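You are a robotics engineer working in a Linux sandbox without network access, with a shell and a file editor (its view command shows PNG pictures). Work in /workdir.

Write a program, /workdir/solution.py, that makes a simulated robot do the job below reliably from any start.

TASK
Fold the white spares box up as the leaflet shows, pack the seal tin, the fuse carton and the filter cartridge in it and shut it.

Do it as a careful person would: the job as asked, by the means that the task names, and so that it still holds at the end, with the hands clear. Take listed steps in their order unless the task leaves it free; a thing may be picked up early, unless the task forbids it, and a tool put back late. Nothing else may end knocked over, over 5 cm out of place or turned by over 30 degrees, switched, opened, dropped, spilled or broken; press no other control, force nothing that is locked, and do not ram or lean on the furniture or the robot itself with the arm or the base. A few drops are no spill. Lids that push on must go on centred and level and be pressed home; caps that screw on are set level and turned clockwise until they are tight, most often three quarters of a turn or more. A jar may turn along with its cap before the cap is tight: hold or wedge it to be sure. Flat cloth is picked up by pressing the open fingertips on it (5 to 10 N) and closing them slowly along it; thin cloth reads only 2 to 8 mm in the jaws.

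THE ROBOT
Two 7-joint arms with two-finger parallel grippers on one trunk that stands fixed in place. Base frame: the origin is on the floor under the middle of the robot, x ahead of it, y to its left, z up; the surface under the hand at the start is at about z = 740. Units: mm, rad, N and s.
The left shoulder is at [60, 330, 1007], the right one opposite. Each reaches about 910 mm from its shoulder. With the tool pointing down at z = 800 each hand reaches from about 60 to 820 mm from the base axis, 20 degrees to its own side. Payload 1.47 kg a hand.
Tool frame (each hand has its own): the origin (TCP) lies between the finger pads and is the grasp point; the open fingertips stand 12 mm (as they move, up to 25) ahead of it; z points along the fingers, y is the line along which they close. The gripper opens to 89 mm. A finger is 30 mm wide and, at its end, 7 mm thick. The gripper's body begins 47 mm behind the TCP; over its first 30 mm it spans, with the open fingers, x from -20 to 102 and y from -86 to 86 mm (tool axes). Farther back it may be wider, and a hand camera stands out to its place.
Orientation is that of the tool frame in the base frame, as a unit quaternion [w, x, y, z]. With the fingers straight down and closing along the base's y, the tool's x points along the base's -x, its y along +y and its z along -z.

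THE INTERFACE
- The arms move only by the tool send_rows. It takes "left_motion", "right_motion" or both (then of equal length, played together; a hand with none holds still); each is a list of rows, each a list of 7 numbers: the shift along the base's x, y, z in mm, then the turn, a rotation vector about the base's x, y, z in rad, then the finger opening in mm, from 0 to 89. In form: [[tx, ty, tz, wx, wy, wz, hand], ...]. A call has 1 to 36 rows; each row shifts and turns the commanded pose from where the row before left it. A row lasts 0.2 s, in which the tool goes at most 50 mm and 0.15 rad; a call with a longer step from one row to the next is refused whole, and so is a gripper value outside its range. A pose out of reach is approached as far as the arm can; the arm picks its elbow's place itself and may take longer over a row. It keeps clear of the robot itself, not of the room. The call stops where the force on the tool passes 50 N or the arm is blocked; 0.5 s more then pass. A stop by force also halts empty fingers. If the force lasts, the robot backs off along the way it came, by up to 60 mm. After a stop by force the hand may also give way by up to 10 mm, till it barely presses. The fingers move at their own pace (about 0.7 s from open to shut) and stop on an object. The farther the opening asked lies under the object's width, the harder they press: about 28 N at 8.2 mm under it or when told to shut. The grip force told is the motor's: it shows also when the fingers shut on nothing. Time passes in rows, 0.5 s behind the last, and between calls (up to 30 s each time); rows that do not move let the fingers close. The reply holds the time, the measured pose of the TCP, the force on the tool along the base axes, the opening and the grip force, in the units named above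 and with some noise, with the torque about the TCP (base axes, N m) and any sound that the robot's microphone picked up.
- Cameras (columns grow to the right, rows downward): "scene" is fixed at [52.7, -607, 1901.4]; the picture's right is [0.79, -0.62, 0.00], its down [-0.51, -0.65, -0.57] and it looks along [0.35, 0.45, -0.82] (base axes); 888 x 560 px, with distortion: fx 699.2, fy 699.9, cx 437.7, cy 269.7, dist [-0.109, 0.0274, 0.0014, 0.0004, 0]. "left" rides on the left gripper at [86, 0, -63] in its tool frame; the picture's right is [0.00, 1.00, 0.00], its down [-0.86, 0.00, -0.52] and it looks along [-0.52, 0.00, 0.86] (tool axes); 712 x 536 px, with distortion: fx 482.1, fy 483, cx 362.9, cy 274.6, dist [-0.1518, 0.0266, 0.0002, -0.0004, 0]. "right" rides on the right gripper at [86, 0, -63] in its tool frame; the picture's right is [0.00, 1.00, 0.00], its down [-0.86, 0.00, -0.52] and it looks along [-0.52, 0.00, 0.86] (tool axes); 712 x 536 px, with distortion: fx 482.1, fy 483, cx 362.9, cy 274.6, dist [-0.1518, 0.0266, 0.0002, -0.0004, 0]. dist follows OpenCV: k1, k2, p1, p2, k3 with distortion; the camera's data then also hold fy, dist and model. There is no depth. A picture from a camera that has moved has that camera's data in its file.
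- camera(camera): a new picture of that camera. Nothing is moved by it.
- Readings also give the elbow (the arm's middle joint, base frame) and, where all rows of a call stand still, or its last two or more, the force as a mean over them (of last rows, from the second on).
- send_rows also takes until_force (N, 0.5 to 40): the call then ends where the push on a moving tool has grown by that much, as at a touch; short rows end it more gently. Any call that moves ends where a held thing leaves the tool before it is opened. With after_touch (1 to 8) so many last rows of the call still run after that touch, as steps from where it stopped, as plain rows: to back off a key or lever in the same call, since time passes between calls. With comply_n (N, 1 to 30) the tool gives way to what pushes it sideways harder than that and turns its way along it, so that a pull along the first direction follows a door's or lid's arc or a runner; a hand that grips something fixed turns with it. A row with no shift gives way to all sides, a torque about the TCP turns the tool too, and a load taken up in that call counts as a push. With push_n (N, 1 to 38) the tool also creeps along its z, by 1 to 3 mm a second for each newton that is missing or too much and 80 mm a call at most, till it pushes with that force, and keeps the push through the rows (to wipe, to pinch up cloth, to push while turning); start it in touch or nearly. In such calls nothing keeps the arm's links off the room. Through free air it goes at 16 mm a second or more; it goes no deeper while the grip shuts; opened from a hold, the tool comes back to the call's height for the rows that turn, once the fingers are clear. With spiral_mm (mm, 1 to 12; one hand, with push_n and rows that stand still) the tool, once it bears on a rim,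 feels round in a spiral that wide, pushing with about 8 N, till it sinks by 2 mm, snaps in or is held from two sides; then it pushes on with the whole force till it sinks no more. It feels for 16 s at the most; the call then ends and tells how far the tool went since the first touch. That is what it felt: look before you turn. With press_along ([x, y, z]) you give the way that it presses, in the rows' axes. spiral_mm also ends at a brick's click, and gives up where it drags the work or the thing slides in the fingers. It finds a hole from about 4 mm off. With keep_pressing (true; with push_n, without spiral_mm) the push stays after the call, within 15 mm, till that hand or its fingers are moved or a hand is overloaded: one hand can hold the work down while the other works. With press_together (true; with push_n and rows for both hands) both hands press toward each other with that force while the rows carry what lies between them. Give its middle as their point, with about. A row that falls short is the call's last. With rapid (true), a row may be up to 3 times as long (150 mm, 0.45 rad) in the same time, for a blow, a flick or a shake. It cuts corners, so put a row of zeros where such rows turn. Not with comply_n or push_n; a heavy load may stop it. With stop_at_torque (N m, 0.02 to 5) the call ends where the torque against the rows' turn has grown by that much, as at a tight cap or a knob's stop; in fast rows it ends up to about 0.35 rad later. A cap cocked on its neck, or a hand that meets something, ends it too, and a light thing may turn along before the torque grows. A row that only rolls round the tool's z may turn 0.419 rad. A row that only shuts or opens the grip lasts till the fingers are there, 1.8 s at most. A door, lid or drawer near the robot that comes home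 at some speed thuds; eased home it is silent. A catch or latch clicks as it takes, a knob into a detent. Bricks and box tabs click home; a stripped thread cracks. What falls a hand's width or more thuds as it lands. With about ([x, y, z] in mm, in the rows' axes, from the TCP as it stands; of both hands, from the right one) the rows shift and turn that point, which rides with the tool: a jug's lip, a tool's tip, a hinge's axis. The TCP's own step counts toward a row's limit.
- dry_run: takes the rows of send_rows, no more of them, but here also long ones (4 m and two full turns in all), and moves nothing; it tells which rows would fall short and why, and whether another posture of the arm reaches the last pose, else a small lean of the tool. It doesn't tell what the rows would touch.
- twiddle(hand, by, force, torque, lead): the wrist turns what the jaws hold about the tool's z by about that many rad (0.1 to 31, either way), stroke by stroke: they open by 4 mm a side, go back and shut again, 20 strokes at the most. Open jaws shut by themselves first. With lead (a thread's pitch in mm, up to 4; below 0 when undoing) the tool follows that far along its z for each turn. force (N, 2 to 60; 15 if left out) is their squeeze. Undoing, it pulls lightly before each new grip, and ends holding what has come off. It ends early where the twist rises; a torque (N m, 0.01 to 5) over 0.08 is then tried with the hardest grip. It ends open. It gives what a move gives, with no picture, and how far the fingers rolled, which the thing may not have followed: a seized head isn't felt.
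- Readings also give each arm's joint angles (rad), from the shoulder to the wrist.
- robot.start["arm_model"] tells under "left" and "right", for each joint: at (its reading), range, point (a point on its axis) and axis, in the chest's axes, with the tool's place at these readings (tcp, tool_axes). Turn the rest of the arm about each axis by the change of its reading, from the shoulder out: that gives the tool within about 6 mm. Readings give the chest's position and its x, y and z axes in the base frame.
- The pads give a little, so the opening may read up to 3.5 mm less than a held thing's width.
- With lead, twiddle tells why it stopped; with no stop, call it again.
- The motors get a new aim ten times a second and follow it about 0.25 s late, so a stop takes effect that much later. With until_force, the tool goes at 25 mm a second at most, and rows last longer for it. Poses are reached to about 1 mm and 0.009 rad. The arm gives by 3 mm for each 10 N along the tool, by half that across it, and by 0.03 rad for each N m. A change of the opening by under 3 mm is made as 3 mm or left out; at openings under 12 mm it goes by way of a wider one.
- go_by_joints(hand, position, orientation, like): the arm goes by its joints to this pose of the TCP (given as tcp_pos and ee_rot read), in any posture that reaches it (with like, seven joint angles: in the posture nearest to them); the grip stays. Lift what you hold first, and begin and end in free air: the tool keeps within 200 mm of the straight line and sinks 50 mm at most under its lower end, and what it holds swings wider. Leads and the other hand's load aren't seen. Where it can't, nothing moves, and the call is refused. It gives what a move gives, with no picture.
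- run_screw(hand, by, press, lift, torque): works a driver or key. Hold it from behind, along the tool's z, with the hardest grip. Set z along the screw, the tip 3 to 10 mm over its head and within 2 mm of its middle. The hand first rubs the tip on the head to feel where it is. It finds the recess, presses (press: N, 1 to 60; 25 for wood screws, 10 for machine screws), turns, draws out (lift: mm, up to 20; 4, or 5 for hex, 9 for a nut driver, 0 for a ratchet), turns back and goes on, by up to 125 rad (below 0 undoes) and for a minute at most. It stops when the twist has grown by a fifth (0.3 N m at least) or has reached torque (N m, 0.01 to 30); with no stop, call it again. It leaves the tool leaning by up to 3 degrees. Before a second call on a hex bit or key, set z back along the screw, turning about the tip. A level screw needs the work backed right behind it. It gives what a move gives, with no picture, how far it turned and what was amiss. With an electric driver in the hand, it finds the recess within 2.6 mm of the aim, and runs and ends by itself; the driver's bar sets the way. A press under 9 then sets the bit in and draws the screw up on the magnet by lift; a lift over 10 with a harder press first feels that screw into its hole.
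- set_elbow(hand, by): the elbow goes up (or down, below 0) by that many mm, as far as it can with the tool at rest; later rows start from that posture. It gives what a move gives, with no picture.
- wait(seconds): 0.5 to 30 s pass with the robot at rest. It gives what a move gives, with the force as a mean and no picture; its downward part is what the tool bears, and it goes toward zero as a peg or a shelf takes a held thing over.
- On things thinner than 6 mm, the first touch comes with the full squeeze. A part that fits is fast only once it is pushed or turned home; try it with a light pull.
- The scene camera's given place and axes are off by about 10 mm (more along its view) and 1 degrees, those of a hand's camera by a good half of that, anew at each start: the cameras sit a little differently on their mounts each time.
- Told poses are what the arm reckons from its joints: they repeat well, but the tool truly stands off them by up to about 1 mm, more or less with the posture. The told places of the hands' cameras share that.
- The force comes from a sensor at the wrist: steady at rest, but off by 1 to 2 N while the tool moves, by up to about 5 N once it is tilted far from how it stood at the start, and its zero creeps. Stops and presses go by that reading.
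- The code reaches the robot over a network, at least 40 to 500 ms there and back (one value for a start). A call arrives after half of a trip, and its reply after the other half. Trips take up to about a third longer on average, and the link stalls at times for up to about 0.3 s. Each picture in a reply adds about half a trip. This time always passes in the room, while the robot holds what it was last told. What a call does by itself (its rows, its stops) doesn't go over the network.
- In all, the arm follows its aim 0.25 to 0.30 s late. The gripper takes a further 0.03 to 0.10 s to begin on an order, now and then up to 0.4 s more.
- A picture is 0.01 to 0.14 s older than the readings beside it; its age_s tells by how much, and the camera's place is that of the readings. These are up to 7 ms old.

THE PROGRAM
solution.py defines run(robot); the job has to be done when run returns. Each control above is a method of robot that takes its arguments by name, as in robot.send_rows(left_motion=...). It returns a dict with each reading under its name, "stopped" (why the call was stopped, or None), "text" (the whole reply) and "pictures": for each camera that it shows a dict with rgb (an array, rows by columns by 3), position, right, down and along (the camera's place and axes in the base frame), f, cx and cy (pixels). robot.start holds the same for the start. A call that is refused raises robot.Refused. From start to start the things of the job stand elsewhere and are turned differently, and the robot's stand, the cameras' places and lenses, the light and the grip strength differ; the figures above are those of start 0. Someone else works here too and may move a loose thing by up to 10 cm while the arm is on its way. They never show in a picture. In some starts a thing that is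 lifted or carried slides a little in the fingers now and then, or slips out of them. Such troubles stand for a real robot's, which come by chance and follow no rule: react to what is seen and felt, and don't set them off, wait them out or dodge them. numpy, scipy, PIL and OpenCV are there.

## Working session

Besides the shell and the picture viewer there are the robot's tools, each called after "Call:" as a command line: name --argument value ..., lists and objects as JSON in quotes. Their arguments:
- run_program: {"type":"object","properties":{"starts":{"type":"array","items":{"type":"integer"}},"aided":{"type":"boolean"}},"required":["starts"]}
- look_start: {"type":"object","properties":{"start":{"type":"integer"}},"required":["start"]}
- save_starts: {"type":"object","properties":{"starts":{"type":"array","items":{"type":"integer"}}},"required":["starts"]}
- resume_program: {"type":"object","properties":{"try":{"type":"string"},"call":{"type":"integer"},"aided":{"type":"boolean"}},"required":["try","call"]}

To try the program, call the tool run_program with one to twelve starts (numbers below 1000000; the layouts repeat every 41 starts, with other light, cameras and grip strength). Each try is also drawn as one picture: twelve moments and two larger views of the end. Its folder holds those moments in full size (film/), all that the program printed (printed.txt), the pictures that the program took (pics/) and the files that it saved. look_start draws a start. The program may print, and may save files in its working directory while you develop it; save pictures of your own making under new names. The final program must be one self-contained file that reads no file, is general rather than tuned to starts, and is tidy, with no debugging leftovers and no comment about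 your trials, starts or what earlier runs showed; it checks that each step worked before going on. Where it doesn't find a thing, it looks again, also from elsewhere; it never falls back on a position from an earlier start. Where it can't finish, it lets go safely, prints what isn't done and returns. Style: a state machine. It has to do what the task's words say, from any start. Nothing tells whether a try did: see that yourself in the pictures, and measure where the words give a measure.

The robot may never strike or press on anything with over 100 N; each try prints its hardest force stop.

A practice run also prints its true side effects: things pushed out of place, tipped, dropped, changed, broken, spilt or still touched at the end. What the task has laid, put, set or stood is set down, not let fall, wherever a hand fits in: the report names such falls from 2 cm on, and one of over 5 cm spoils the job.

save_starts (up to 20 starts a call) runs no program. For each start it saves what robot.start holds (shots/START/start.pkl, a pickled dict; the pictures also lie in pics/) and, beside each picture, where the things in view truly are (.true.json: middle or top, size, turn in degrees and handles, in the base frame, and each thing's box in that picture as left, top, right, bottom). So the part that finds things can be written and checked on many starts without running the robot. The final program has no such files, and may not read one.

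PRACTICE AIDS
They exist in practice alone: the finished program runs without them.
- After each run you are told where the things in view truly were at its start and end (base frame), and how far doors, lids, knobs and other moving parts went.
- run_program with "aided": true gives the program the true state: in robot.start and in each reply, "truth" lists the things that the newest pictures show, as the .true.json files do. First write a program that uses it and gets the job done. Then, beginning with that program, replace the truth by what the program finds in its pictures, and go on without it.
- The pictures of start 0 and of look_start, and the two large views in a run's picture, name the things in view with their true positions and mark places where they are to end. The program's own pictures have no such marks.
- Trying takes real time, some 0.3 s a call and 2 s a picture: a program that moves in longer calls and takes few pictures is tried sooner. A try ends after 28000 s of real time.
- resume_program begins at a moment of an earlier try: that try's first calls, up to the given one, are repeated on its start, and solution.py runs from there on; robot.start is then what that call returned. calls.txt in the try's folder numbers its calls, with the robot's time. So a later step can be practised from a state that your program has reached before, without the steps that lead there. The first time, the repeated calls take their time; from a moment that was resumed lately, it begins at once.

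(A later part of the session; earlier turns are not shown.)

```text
truly, at the end (base frame, mm): white spares box middle [465.0, 22.0, 741.0], turned 0.0 degrees; knurled piston nut middle [542.0, 563.0, 872.0], turned -90.0 degrees; follower plate middle [542.0, 563.0, 858.0], turned 90.0 degrees; new seal middle [542.0, 563.0, 847.0], turned 90.0 degrees; guide ring middle [542.0, 563.0, 834.0], turned 90.0 degrees; grease tub middle [282.0, -470.0, 764.0], turned -90.0 degrees; new seal middle [542.0, 563.0, 820.0], turned 90.0 degrees; worn seal middle [472.0, 438.0, 745.0], turned 90.0 degrees; care caddy middle [462.0, -595.0, 750.0], turned -90.0 degrees; oil bottle middle [282.0, -618.0, 785.0], turned -90.0 degrees; worn seal middle [562.0, 438.0, 745.0], turned 90.0 degrees
truly, parts that move: white spares box front wall turns from 90 (shut) to 0 (open) degrees: -0 at the start, -0.1 to 90.7 on the way, 89.5 at the end; white spares box right side turns from 90 (shut) to 0 (open) degrees: -0 at the start, -0.1 to 145.3 on the way, 89.6 at the end; white spares box back wall turns from 90 (shut) to 0 (open) degrees: -0 at the start, -0.5 to 90.5 on the way, 87.5 at the end; white spares box wall top turns from 90 (shut) to 0 (open) degrees: -0 at the start, -0 to 90.4 on the way, 86.4 at the end; white spares box right front ear turns from 90 (shut) to 0 (open) degrees: -0 at the start, -22.7 to 154.1 on the way, 89.6 at the end; white spares box left side turns from 90 (shut) to 0 (open) degrees: -0 at the start, -0 to 146.2 on the way, 89.3 at the end; white spares box right back ear turns from 90 (shut) to 0 (open) degrees: 0 at the start, -22.7 to 162.6 on the way, 89.4 at the end; white spares box inner wall turns from 90 (shut) to 0 (open) degrees: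 -0 at the start, -0 to 128.5 on the way, 92.9 at the end
The box is folded, packed and shut.

start 822: the program ran to its end; ended at 657 s after 348 calls; force stops 0; side effects: none; picture: runs/101_start822/film.png
truly, at the start (base frame, mm): white spares box middle [550.0, 147.0, 741.0], turned -99.0 degrees; seal tin middle [473.0, -130.0, 750.0], turned -126.0 degrees; white spares box inside top [551.0, 147.0, 743.0], turned -99.0 degrees; fuse carton middle [432.0, -51.0, 750.0], turned -22.0 degrees; filter cartridge middle [560.0, -172.0, 750.0], turned -38.0 degrees; white spares box wall top middle [430.0, 165.0, 741.0], turned to -0.0 degrees (shut 90.0, open 0.0); white spares box inner wall middle [402.0, 170.0, 741.0], turned to -0.0 degrees (shut 90.0, open 0.0); white spares box front wall middle [459.0, 161.0, 741.0], turned to -0.0 degrees (shut 90.0, open 0.0); white spares box left front ear middle [475.0, 267.0, 741.0], turned to -0.0 degrees (shut 90.0, open 0.0); white spares box right front ear middle [442.0, 55.0, 741.0], turned to -0.0 degrees (shut 90.0, open 0.0); white spares box left side middle [566.0, 253.0, 741.0], turned to -0.0 degrees (shut 90.0, open 0.0); white spares box right side middle [534.0, 41.0, 741.0], turned to -0.0 degrees (shut 90.0, open 0.0); worn seal middle [422.0, 388.0, 745.0], turned 90.0 degrees; worn seal middle [512.0, 388.0, 745.0], turned 90.0 degrees; white spares box back wall middle [641.0, 133.0, 741.0], turned to -0.0 degrees (shut 90.0, open 0.0); white spares box left back ear middle [657.0, 239.0, 741.0], turned to 0.0 degrees (shut 90.0, open 0.0)
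truly, at the end (base frame, mm): white spares box middle [470.0, 19.0, 741.0], turned 1.0 degrees; knurled piston nut middle [492.0, 513.0, 872.0], turned -90.0 degrees; follower plate middle [492.0, 513.0, 858.0], turned 90.0 degrees; grease tub middle [232.0, -520.0, 764.0], turned -90.0 degrees; worn seal middle [512.0, 388.0, 745.0], turned 90.0 degrees; care caddy middle [412.0, -645.0, 750.0], turned -90.0 degrees; oil bottle middle [232.0, -668.0, 785.0], turned -90.0 degrees; scrap tray middle [492.0, 653.0, 754.0], turned -90.0 degrees
truly, parts that move: white spares box wall top turns from 90 (shut) to 0 (open) degrees: -0 at the start, -0 to 97.7 on the way, 91.2 at the end; white spares box inner wall turns from 90 (shut) to 0 (open) degrees: -0 at the start, -0 to 110.3 on the way, 88 at the end; white spares box front wall turns from 90 (shut) to 0 (open) degrees: -0 at the start, -0.1 to 90.5 on the way, 89.4 at the end; white spares box left front ear turns from 90 (shut) to 0 (open) degrees: -0 at the start, -25 to 152.8 on the way, 89.6 at the end; white spares box right front ear turns from 90 (shut) to 0 (open) degrees: -0 at the start, -24.3 to 156.3 on the way, 89.6 at the end; white spares box left side turns from 90 (shut) to 0 (open) degrees: -0 at the start, -0 to 146.2 on the way, 89.4 at the end; white spares box right side turns from 90 (shut) to 0 (open) degrees: -0 at the start, -0.1 to 145.9 on the way, 90.2 at the end; white spares box back wall turns from 90 (shut) to 0 (open) degrees: -0 at the start, -0.3 to 90.5 on the way, 87.6 at the end
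The box is folded, packed and shut.

start 823: the program ran to its end; ended at 728 s after 411 calls; force stops 0; side effects: none; picture: runs/101_start823/film.png
truly, at the start (base frame, mm): white spares box middle [635.0, 233.0, 741.0], turned 113.0 degrees; seal tin middle [485.0, -15.0, 750.0], turned -65.0 degrees; white spares box inside top [633.0, 232.0, 743.0], turned 113.0 degrees; fuse carton middle [530.0, -113.0, 750.0], turned -30.0 degrees; filter cartridge middle [660.0, -119.0, 750.0], turned -80.0 degrees; white spares box right back ear middle [509.0, 296.0, 741.0], turned to 0.0 degrees (shut 90.0, open 0.0); white spares box right lid wing middle [430.0, 251.0, 741.0], turned to 0.0 degrees (shut 90.0, open 0.0); white spares box back wall middle [550.0, 197.0, 741.0], turned to -0.0 degrees (shut 90.0, open 0.0); white spares box lid middle [470.0, 164.0, 741.0], turned to -0.0 degrees (shut 90.0, open 0.0); white spares box right side middle [593.0, 332.0, 741.0], turned to -0.0 degrees (shut 90.0, open 0.0); worn seal middle [522.0, 438.0, 745.0], turned 90.0 degrees; white spares box left lid wing middle [504.0, 74.0, 741.0], turned to 0.0 degrees (shut 90.0, open 0.0); white spares box lid flap middle [394.0, 132.0, 741.0], turned to 0.0 degrees (shut 90.0, open 0.0); worn seal middle [612.0, 438.0, 745.0], turned 90.0 degrees; follower plate middle [592.0, 562.0, 858.0], turned 90.0 degrees; white spares box left back ear middle [592.0, 99.0, 741.0], turned to 0.0 degrees (shut 90.0, open 0.0)
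truly, at the end (base frame, mm): white spares box middle [506.0, 21.0, 741.0], turned 0.0 degrees; grease tub middle [332.0, -470.0, 764.0], turned -90.0 degrees; oil bottle middle [332.0, -618.0, 785.0], turned -90.0 degrees; care caddy middle [512.0, -595.0, 750.0], turned -90.0 degrees
truly, parts that move: white spares box right back ear turns from 90 (shut) to 0 (open) degrees: 0 at the start, -22.7 to 162.4 on the way, 89.4 at the end; white spares box right lid wing turns from 90 (shut) to 0 (open) degrees: 0 at the start, -0.1 to 172 on the way, 98.2 at the end; white spares box back wall turns from 90 (shut) to 0 (open) degrees: -0 at the start, -0.6 to 90.5 on the way, 87.5 at the end; white spares box lid turns from 90 (shut) to 0 (open) degrees: -0 at the start, -0.1 to 92.5 on the way, 92.4 at the end; white spares box right side turns from 90 (shut) to 0 (open) degrees: -0 at the start, -0.1 to 145.4 on the way, 89.3 at the end; white spares box left lid wing turns from 90 (shut) to 0 (open) degrees: 0 at the start, 0 to 172 on the way, 96.6 at the end; white spares box lid flap turns from 90 (shut) to 0 (open) degrees: 0 at the start, 0 to 102.7 on the way, 87.2 at the end; white spares box left back ear turns from 90 (shut) to 0 (open) degrees: 0 at the start, -22.3 to 163.8 on the way, 89.4 at the end
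The box is folded, packed and shut.

start 824: the program ran to its end; ended at 712 s after 338 calls; force stops 0; side effects: none; picture: runs/101_start824/film.png
truly, at the start (base frame, mm): white spares box middle [507.0, 108.0, 741.0], turned -108.0 degrees; seal tin middle [595.0, -245.0, 750.0], turned -118.0 degrees; white spares box inside top [508.0, 108.0, 743.0], turned -108.0 degrees; fuse carton middle [344.0, -96.0, 750.0], turned 85.0 degrees; filter cartridge middle [460.0, -141.0, 750.0], turned -129.0 degrees; white spares box front wall middle [419.0, 137.0, 741.0], turned to -0.0 degrees (shut 90.0, open 0.0); white spares box wall top middle [391.0, 146.0, 741.0], turned to -0.0 degrees (shut 90.0, open 0.0); white spares box inner wall middle [364.0, 155.0, 741.0], turned to -0.0 degrees (shut 90.0, open 0.0); white spares box left front ear middle [452.0, 239.0, 741.0], turned to -0.0 degrees (shut 90.0, open 0.0); white spares box right front ear middle [385.0, 35.0, 741.0], turned to -0.0 degrees (shut 90.0, open 0.0); white spares box left side middle [540.0, 210.0, 741.0], turned to -0.0 degrees (shut 90.0, open 0.0); white spares box right side middle [473.0, 6.0, 741.0], turned to -0.0 degrees (shut 90.0, open 0.0); white spares box back wall middle [594.0, 80.0, 741.0], turned to -0.0 degrees (shut 90.0, open 0.0); box leaflet middle [821.0, -294.0, 873.0], turned -90.0 degrees; white spares box left back ear middle [627.0, 182.0, 741.0], turned to 0.0 degrees (shut 90.0, open 0.0); white spares box right back ear middle [561.0, -22.0, 741.0], turned to 0.0 degrees (shut 90.0, open 0.0)
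truly, at the end (base frame, mm): white spares box middle [465.0, -11.0, 741.0], turned 0.0 degrees; knurled piston nut middle [542.0, 463.0, 872.0], turned -90.0 degrees; follower plate middle [542.0, 463.0, 858.0], turned 90.0 degrees; new seal middle [542.0, 463.0, 847.0], turned 90.0 degrees; guide ring middle [542.0, 463.0, 834.0], turned 90.0 degrees; new seal middle [542.0, 463.0, 820.0], turned 90.0 degrees; worn seal middle [472.0, 338.0, 745.0], turned 90.0 degrees; grease tub middle [282.0, -570.0, 764.0], turned -90.0 degrees; worn seal middle [562.0, 338.0, 745.0], turned 90.0 degrees; scrap tray middle [542.0, 603.0, 754.0], turned -90.0 degrees; care caddy middle [462.0, -695.0, 750.0], turned -90.0 degrees
truly, parts that move: white spares box front wall turns from 90 (shut) to 0 (open) degrees: -0 at the start, -0.1 to 90.5 on the way, 89.4 at the end; white spares box wall top turns from 90 (shut) to 0 (open) degrees: -0 at the start, -0 to 98.1 on the way, 91.5 at the end; white spares box inner wall turns from 90 (shut) to 0 (open) degrees: -0 at the start, -0 to 110.1 on the way, 87.7 at the end; white spares box left front ear turns from 90 (shut) to 0 (open) degrees: -0 at the start, -26 to 155.3 on the way, 89.6 at the end; white spares box right front ear turns from 90 (shut) to 0 (open) degrees: -0 at the start, -21.9 to 155.3 on the way, 89.6 at the end; white spares box left side turns from 90 (shut) to 0 (open) degrees: -0 at the start, -0 to 146.5 on the way, 89.6 at the end; white spares box right side turns from 90 (shut) to 0 (open) degrees: -0 at the start, -0.1 to 145.1 on the way, 90.3 at the end; white spares box back wall turns from 90 (shut) to 0 (open) degrees: -0 at the start, -0.5 to 90.5 on the way, 87.6 at the end
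The box is folded, packed and shut.

start 826: the program ran to its end; ended at 631 s after 327 calls; force stops 1, the hardest at 50 N; side effects: none; picture: runs/101_start826/film.png
truly, at the start (base frame, mm): white spares box middle [564.0, 133.0, 741.0], turned -105.0 degrees; seal tin middle [361.0, -179.0, 750.0], turned 114.0 degrees; white spares box inside top [566.0, 132.0, 743.0], turned -105.0 degrees; fuse carton middle [483.0, -184.0, 750.0], turned -169.0 degrees; filter cartridge middle [531.0, -260.0, 750.0], turned 1.0 degrees; white spares box front wall middle [475.0, 156.0, 741.0], turned to -0.0 degrees (shut 90.0, open 0.0); white spares box wall top middle [447.0, 163.0, 741.0], turned to -0.0 degrees (shut 90.0, open 0.0); white spares box inner wall middle [419.0, 171.0, 741.0], turned to -0.0 degrees (shut 90.0, open 0.0); white spares box right front ear middle [447.0, 53.0, 741.0], turned to -0.0 degrees (shut 90.0, open 0.0); white spares box right side middle [537.0, 29.0, 741.0], turned to -0.0 degrees (shut 90.0, open 0.0); white spares box left front ear middle [501.0, 260.0, 741.0], turned to -0.0 degrees (shut 90.0, open 0.0); white spares box left side middle [591.0, 236.0, 741.0], turned to -0.0 degrees (shut 90.0, open 0.0); white spares box back wall middle [653.0, 109.0, 741.0], turned to -0.0 degrees (shut 90.0, open 0.0); worn seal middle [472.0, 338.0, 745.0], turned 90.0 degrees; white spares box right back ear middle [626.0, 6.0, 741.0], turned to 0.0 degrees (shut 90.0, open 0.0); worn seal middle [562.0, 338.0, 745.0], turned 90.0 degrees
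truly, at the end (base frame, mm): white spares box middle [467.0, -9.0, 741.0], turned 0.0 degrees; worn seal middle [472.0, 338.0, 745.0], turned 90.0 degrees; grease tub middle [282.0, -570.0, 764.0], turned -90.0 degrees; care caddy middle [462.0, -695.0, 750.0], turned -90.0 degrees
truly, parts that move: white spares box front wall turns from 90 (shut) to 0 (open) degrees: -0 at the start, -0.1 to 90.5 on the way, 89.4 at the end; white spares box wall top turns from 90 (shut) to 0 (open) degrees: -0 at the start, -0 to 97.6 on the way, 88.3 at the end; white spares box inner wall turns from 90 (shut) to 0 (open) degrees: -0 at the start, -0 to 109.8 on the way, 90.9 at the end; white spares box right front ear turns from 90 (shut) to 0 (open) degrees: -0 at the start, -21.4 to 155 on the way, 89.6 at the end; white spares box right side turns from 90 (shut) to 0 (open) degrees: -0 at the start, -0.1 to 145 on the way, 90.2 at the end; white spares box left front ear turns from 90 (shut) to 0 (open) degrees: -0 at the start, -26.6 to 153 on the way, 89.6 at the end; white spares box left side turns from 90 (shut) to 0 (open) degrees: -0 at the start, -0 to 146.7 on the way, 90.5 at the end; white spares box back wall turns from 90 (shut) to 0 (open) degrees: -0 at the start, -0.6 to 90.5 on the way, 87.5 at the end
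The box is folded, packed and shut.

start 827: the program ran to its end; ended at 625 s after 348 calls; force stops 0; side effects: none; picture: runs/101_start827/film.png
truly, at the start (base frame, mm): white spares box middle [473.0, 129.0, 741.0], turned -83.0 degrees; seal tin middle [398.0, -76.0, 750.0], turned -81.0 degrees; white spares box inside top [475.0, 129.0, 743.0], turned -83.0 degrees; fuse carton middle [490.0, -64.0, 750.0], turned 64.0 degrees; filter cartridge middle [483.0, -192.0, 750.0], turned 33.0 degrees; white spares box left side middle [460.0, 236.0, 741.0], turned to -0.0 degrees (shut 90.0, open 0.0); white spares box left front ear middle [368.0, 224.0, 741.0], turned to -0.0 degrees (shut 90.0, open 0.0); white spares box front wall middle [381.0, 118.0, 741.0], turned to -0.0 degrees (shut 90.0, open 0.0); white spares box wall top middle [353.0, 114.0, 741.0], turned to -0.0 degrees (shut 90.0, open 0.0); white spares box inner wall middle [324.0, 111.0, 741.0], turned to -0.0 degrees (shut 90.0, open 0.0); white spares box left back ear middle [551.0, 247.0, 741.0], turned to 0.0 degrees (shut 90.0, open 0.0); white spares box back wall middle [564.0, 140.0, 741.0], turned to -0.0 degrees (shut 90.0, open 0.0); box leaflet middle [788.0, -235.0, 873.0], turned -95.0 degrees; white spares box right side middle [486.0, 23.0, 741.0], turned to -0.0 degrees (shut 90.0, open 0.0); white spares box right front ear middle [394.0, 12.0, 741.0], turned to -0.0 degrees (shut 90.0, open 0.0); worn seal middle [472.0, 388.0, 745.0], turned 90.0 degrees
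truly, at the end (base frame, mm): white spares box middle [468.0, 20.0, 741.0], turned 0.0 degrees; knurled piston nut middle [542.0, 513.0, 872.0], turned -90.0 degrees; follower plate middle [542.0, 513.0, 858.0], turned 90.0 degrees; new seal middle [542.0, 513.0, 847.0], turned 90.0 degrees; guide ring middle [542.0, 513.0, 834.0], turned 90.0 degrees; new seal middle [542.0, 513.0, 820.0], turned 90.0 degrees; grease tub middle [282.0, -520.0, 764.0], turned -90.0 degrees; worn seal middle [472.0, 388.0, 745.0], turned 90.0 degrees; worn seal middle [562.0, 388.0, 745.0], turned 90.0 degrees; care caddy middle [462.0, -645.0, 750.0], turned -90.0 degrees; oil bottle middle [282.0, -668.0, 785.0], turned -90.0 degrees
truly, parts that move: white spares box left side turns from 90 (shut) to 0 (open) degrees: -0 at the start, -0 to 146.2 on the way, 89.2 at the end; white spares box left front ear turns from 90 (shut) to 0 (open) degrees: -0 at the start, -24.9 to 154.3 on the way, 89.6 at the end; white spares box front wall turns from 90 (shut) to 0 (open) degrees: -0 at the start, -0.1 to 90.6 on the way, 89.5 at the end; white spares box wall top turns from 90 (shut) to 0 (open) degrees: -0 at the start, -0 to 84.4 on the way, 83.3 at the end; white spares box inner wall turns from 90 (shut) to 0 (open) degrees: -0 at the start, -0 to 122.7 on the way, 97.1 at the end; white spares box left back ear turns from 90 (shut) to 0 (open) degrees: 0 at the start, -24.9 to 162.6 on the way, 89.5 at the end; white spares box back wall turns from 90 (shut) to 0 (open) degrees: -0 at the start, -0.6 to 90.5 on the way, 87.5 at the end; white spares box right side turns from 90 (shut) to 0 (open) degrees: -0 at the start, -0.1 to 145.7 on the way, 89.9 at the end
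The box is folded, packed and shut.

start 828: the program ran to its end; ended at 750 s after 350 calls; force stops 0; side effects: none; picture: runs/101_start828/film.png
truly, at the start (base frame, mm): white spares box middle [552.0, 152.0, 741.0], turned -106.0 degrees; seal tin middle [343.0, 33.0, 750.0], turned 160.0 degrees; white spares box inside top [553.0, 152.0, 743.0], turned -106.0 degrees; fuse carton middle [537.0, -150.0, 750.0], turned -18.0 degrees; filter cartridge middle [439.0, -26.0, 750.0], turned 116.0 degrees; white spares box left front ear middle [492.0, 280.0, 741.0], turned to -0.0 degrees (shut 90.0, open 0.0); knurled piston nut middle [492.0, 513.0, 872.0], turned -90.0 degrees; white spares box wall top middle [435.0, 185.0, 741.0], turned to -0.0 degrees (shut 90.0, open 0.0); white spares box front wall middle [463.0, 177.0, 741.0], turned to -0.0 degrees (shut 90.0, open 0.0); white spares box inner wall middle [408.0, 193.0, 741.0], turned to -0.0 degrees (shut 90.0, open 0.0); follower plate middle [492.0, 512.0, 858.0], turned 90.0 degrees; new seal middle [492.0, 512.0, 847.0], turned 90.0 degrees; white spares box left side middle [581.0, 255.0, 741.0], turned to -0.0 degrees (shut 90.0, open 0.0); worn seal middle [422.0, 388.0, 745.0], turned 90.0 degrees; worn seal middle [512.0, 388.0, 745.0], turned 90.0 degrees; guide ring middle [492.0, 512.0, 834.0], turned 90.0 degrees
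truly, at the end (base frame, mm): white spares box middle [459.0, 13.0, 741.0], turned 1.0 degrees; knurled piston nut middle [492.0, 513.0, 872.0], turned -90.0 degrees; follower plate middle [492.0, 512.0, 858.0], turned 90.0 degrees; new seal middle [492.0, 512.0, 847.0], turned 90.0 degrees; guide ring middle [492.0, 512.0, 834.0], turned 90.0 degrees; new seal middle [492.0, 512.0, 820.0], turned 90.0 degrees; worn seal middle [422.0, 388.0, 745.0], turned 90.0 degrees; grease tub middle [232.0, -520.0, 764.0], turned -90.0 degrees; worn seal middle [512.0, 388.0, 745.0], turned 90.0 degrees; care caddy middle [412.0, -645.0, 750.0], turned -90.0 degrees; oil bottle middle [232.0, -668.0, 785.0], turned -90.0 degrees; scrap tray middle [492.0, 653.0, 754.0], turned -90.0 degrees
truly, parts that move: white spares box left front ear turns from 90 (shut) to 0 (open) degrees: -0 at the start, -27 to 153.5 on the way, 89.6 at the end; white spares box wall top turns from 90 (shut) to 0 (open) degrees: -0 at the start, -0 to 97.7 on the way, 91.7 at the end; white spares box front wall turns from 90 (shut) to 0 (open) degrees: -0 at the start, -0.1 to 90.5 on the way, 89.4 at the end; white spares box inner wall turns from 90 (shut) to 0 (open) degrees: -0 at the start, -0 to 110.1 on the way, 87.5 at the end; white spares box left side turns from 90 (shut) to 0 (open) degrees: -0 at the start, -0 to 146.9 on the way, 89.5 at the end; white spares box right front ear turns from 90 (shut) to 0 (open) degrees: -0 at the start, -20.6 to 155.6 on the way, 89.6 at the end; white spares box right side turns from 90 (shut) to 0 (open) degrees: -0 at the start, -0.1 to 144.6 on the way, 90.1 at the end; white spares box back wall turns from 90 (shut) to 0 (open) degrees: -0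 at the start, -0.5 to 90.5 on the way, 87.6 at the end
The box is folded, packed and shut.

start 830: the program ran to its end; ended at 594 s after 314 calls; force stops 0; side effects: none; picture: runs/101_start830/film.png
truly, at the start (base frame, mm): white spares box middle [529.0, 168.0, 741.0], turned -106.0 degrees; seal tin middle [564.0, -178.0, 750.0], turned 144.0 degrees; white spares box inside top [530.0, 168.0, 743.0], turned -106.0 degrees; fuse carton middle [544.0, -95.0, 750.0], turned -138.0 degrees; filter cartridge middle [660.0, -138.0, 750.0], turned 131.0 degrees; white spares box front wall middle [440.0, 193.0, 741.0], turned to -0.0 degrees (shut 90.0, open 0.0); white spares box wall top middle [412.0, 201.0, 741.0], turned to -0.0 degrees (shut 90.0, open 0.0); white spares box inner wall middle [385.0, 209.0, 741.0], turned to -0.0 degrees (shut 90.0, open 0.0); white spares box left front ear middle [469.0, 296.0, 741.0], turned to -0.0 degrees (shut 90.0, open 0.0); white spares box left side middle [558.0, 271.0, 741.0], turned to -0.0 degrees (shut 90.0, open 0.0); white spares box right front ear middle [410.0, 90.0, 741.0], turned to -0.0 degrees (shut 90.0, open 0.0); worn seal middle [472.0, 388.0, 745.0], turned 90.0 degrees; white spares box right side middle [499.0, 65.0, 741.0], turned to -0.0 degrees (shut 90.0, open 0.0); white spares box back wall middle [617.0, 143.0, 741.0], turned to -0.0 degrees (shut 90.0, open 0.0); worn seal middle [562.0, 388.0, 745.0], turned 90.0 degrees; white spares box left back ear middle [646.0, 246.0, 741.0], turned to 0.0 degrees (shut 90.0, open 0.0)
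truly, at the end (base frame, mm): white spares box middle [466.0, 22.0, 741.0], turned 0.0 degrees; knurled piston nut middle [542.0, 513.0, 872.0], turned -90.0 degrees; follower plate middle [542.0, 513.0, 858.0], turned 90.0 degrees; new seal middle [542.0, 513.0, 847.0], turned 90.0 degrees; guide ring middle [542.0, 513.0, 834.0], turned 90.0 degrees; grease tub middle [282.0, -520.0, 764.0], turned -90.0 degrees; worn seal middle [562.0, 388.0, 745.0], turned 90.0 degrees; care caddy middle [462.0, -645.0, 750.0], turned -90.0 degrees; oil bottle middle [282.0, -668.0, 785.0], turned -90.0 degrees
truly, parts that move: white spares box front wall turns from 90 (shut) to 0 (open) degrees: -0 at the start, -0.1 to 90.5 on the way, 89.4 at the end; white spares box wall top turns from 90 (shut) to 0 (open) degrees: -0 at the start, -0 to 97.4 on the way, 87.1 at the end; white spares box inner wall turns from 90 (shut) to 0 (open) degrees: -0 at the start, -0 to 110.1 on the way, 92.3 at the end; white spares box left front ear turns from 90 (shut) to 0 (open) degrees: -0 at the start, -25.8 to 152.4 on the way, 89.6 at the end; white spares box left side turns from 90 (shut) to 0 (open) degrees: -0 at the start, -0 to 146.5 on the way, 89.3 at the end; white spares box right front ear turns from 90 (shut) to 0 (open) degrees: -0 at the start, -22.8 to 154.5 on the way, 89.6 at the end; white spares box right side turns from 90 (shut) to 0 (open) degrees: -0 at the start, -0.1 to 145.4 on the way, 89.6 at the end; white spares box back wall turns from 90 (shut) to 0 (open) degrees: -0 at the start, -0.3 to 90.5 on the way, 87.5 at the end
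The box is folded, packed and shut.

start 832: the program ran to its end; ended at 710 s after 355 calls; force stops 0; side effects: none; picture: runs/101_start832/film.png
truly, at the start (base frame, mm): white spares box middle [483.0, 100.0, 741.0], turned -107.0 degrees; seal tin middle [299.0, -30.0, 750.0], turned -173.0 degrees; white spares box inside top [484.0, 99.0, 743.0], turned -107.0 degrees; fuse carton middle [394.0, -212.0, 750.0], turned -146.0 degrees; filter cartridge middle [386.0, -126.0, 750.0], turned 119.0 degrees; box leaflet middle [700.0, -293.0, 873.0], turned -91.0 degrees; white spares box front wall middle [394.0, 127.0, 741.0], turned to -0.0 degrees (shut 90.0, open 0.0); white spares box wall top middle [367.0, 136.0, 741.0], turned to -0.0 degrees (shut 90.0, open 0.0); white spares box inner wall middle [340.0, 144.0, 741.0], turned to -0.0 degrees (shut 90.0, open 0.0); white spares box right front ear middle [362.0, 25.0, 741.0], turned to -0.0 degrees (shut 90.0, open 0.0); white spares box right back ear middle [538.0, -30.0, 741.0], turned to 0.0 degrees (shut 90.0, open 0.0); white spares box right side middle [450.0, -3.0, 741.0], turned to -0.0 degrees (shut 90.0, open 0.0); white spares box right lid wing middle [628.0, -46.0, 741.0], turned to 0.0 degrees (shut 90.0, open 0.0); white spares box left front ear middle [426.0, 229.0, 741.0], turned to -0.0 degrees (shut 90.0, open 0.0); white spares box left side middle [515.0, 202.0, 741.0], turned to -0.0 degrees (shut 90.0, open 0.0); white spares box back wall middle [571.0, 72.0, 741.0], turned to -0.0 degrees (shut 90.0, open 0.0)
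truly, at the end (base frame, mm): white spares box middle [450.0, -21.0, 741.0], turned 0.0 degrees; knurled piston nut middle [442.0, 463.0, 872.0], turned -90.0 degrees; follower plate middle [442.0, 463.0, 858.0], turned 90.0 degrees; new seal middle [442.0, 463.0, 847.0], turned 90.0 degrees; guide ring middle [442.0, 463.0, 834.0], turned 90.0 degrees; new seal middle [442.0, 463.0, 820.0], turned 90.0 degrees; worn seal middle [372.0, 338.0, 745.0], turned 90.0 degrees; worn seal middle [462.0, 338.0, 745.0], turned 90.0 degrees; scrap tray middle [442.0, 603.0, 754.0], turned -90.0 degrees; grease tub middle [182.0, -570.0, 764.0], turned -90.0 degrees; care caddy middle [362.0, -695.0, 750.0], turned -90.0 degrees; box leaflet middle [700.0, -293.0, 873.0], turned -91.0 degrees
truly, parts that move: white spares box front wall turns from 90 (shut) to 0 (open) degrees: -0 at the start, -0.1 to 90.5 on the way, 89.5 at the end; white spares box wall top turns from 90 (shut) to 0 (open) degrees: -0 at the start, -0 to 83 on the way, 81.8 at the end; white spares box inner wall turns from 90 (shut) to 0 (open) degrees: -0 at the start, -0 to 111.9 on the way, 98.2 at the end; white spares box right front ear turns from 90 (shut) to 0 (open) degrees: -0 at the start, -24.6 to 155.5 on the way, 89.6 at the end; white spares box right back ear turns from 90 (shut) to 0 (open) degrees: 0 at the start, -24.5 to 163.7 on the way, 89.5 at the end; white spares box right side turns from 90 (shut) to 0 (open) degrees: -0 at the start, -0.1 to 146 on the way, 90.1 at the end; white spares box right lid wing turns from 90 (shut) to 0 (open) degrees: 0 at the start, -0.2 to 172 on the way, 98 at the end; white spares box left front ear turns from 90 (shut) to 0 (open) degrees: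 -0 at the start, -29.1 to 154.3 on the way, 89.6 at the end
The box is folded, packed and shut.
```

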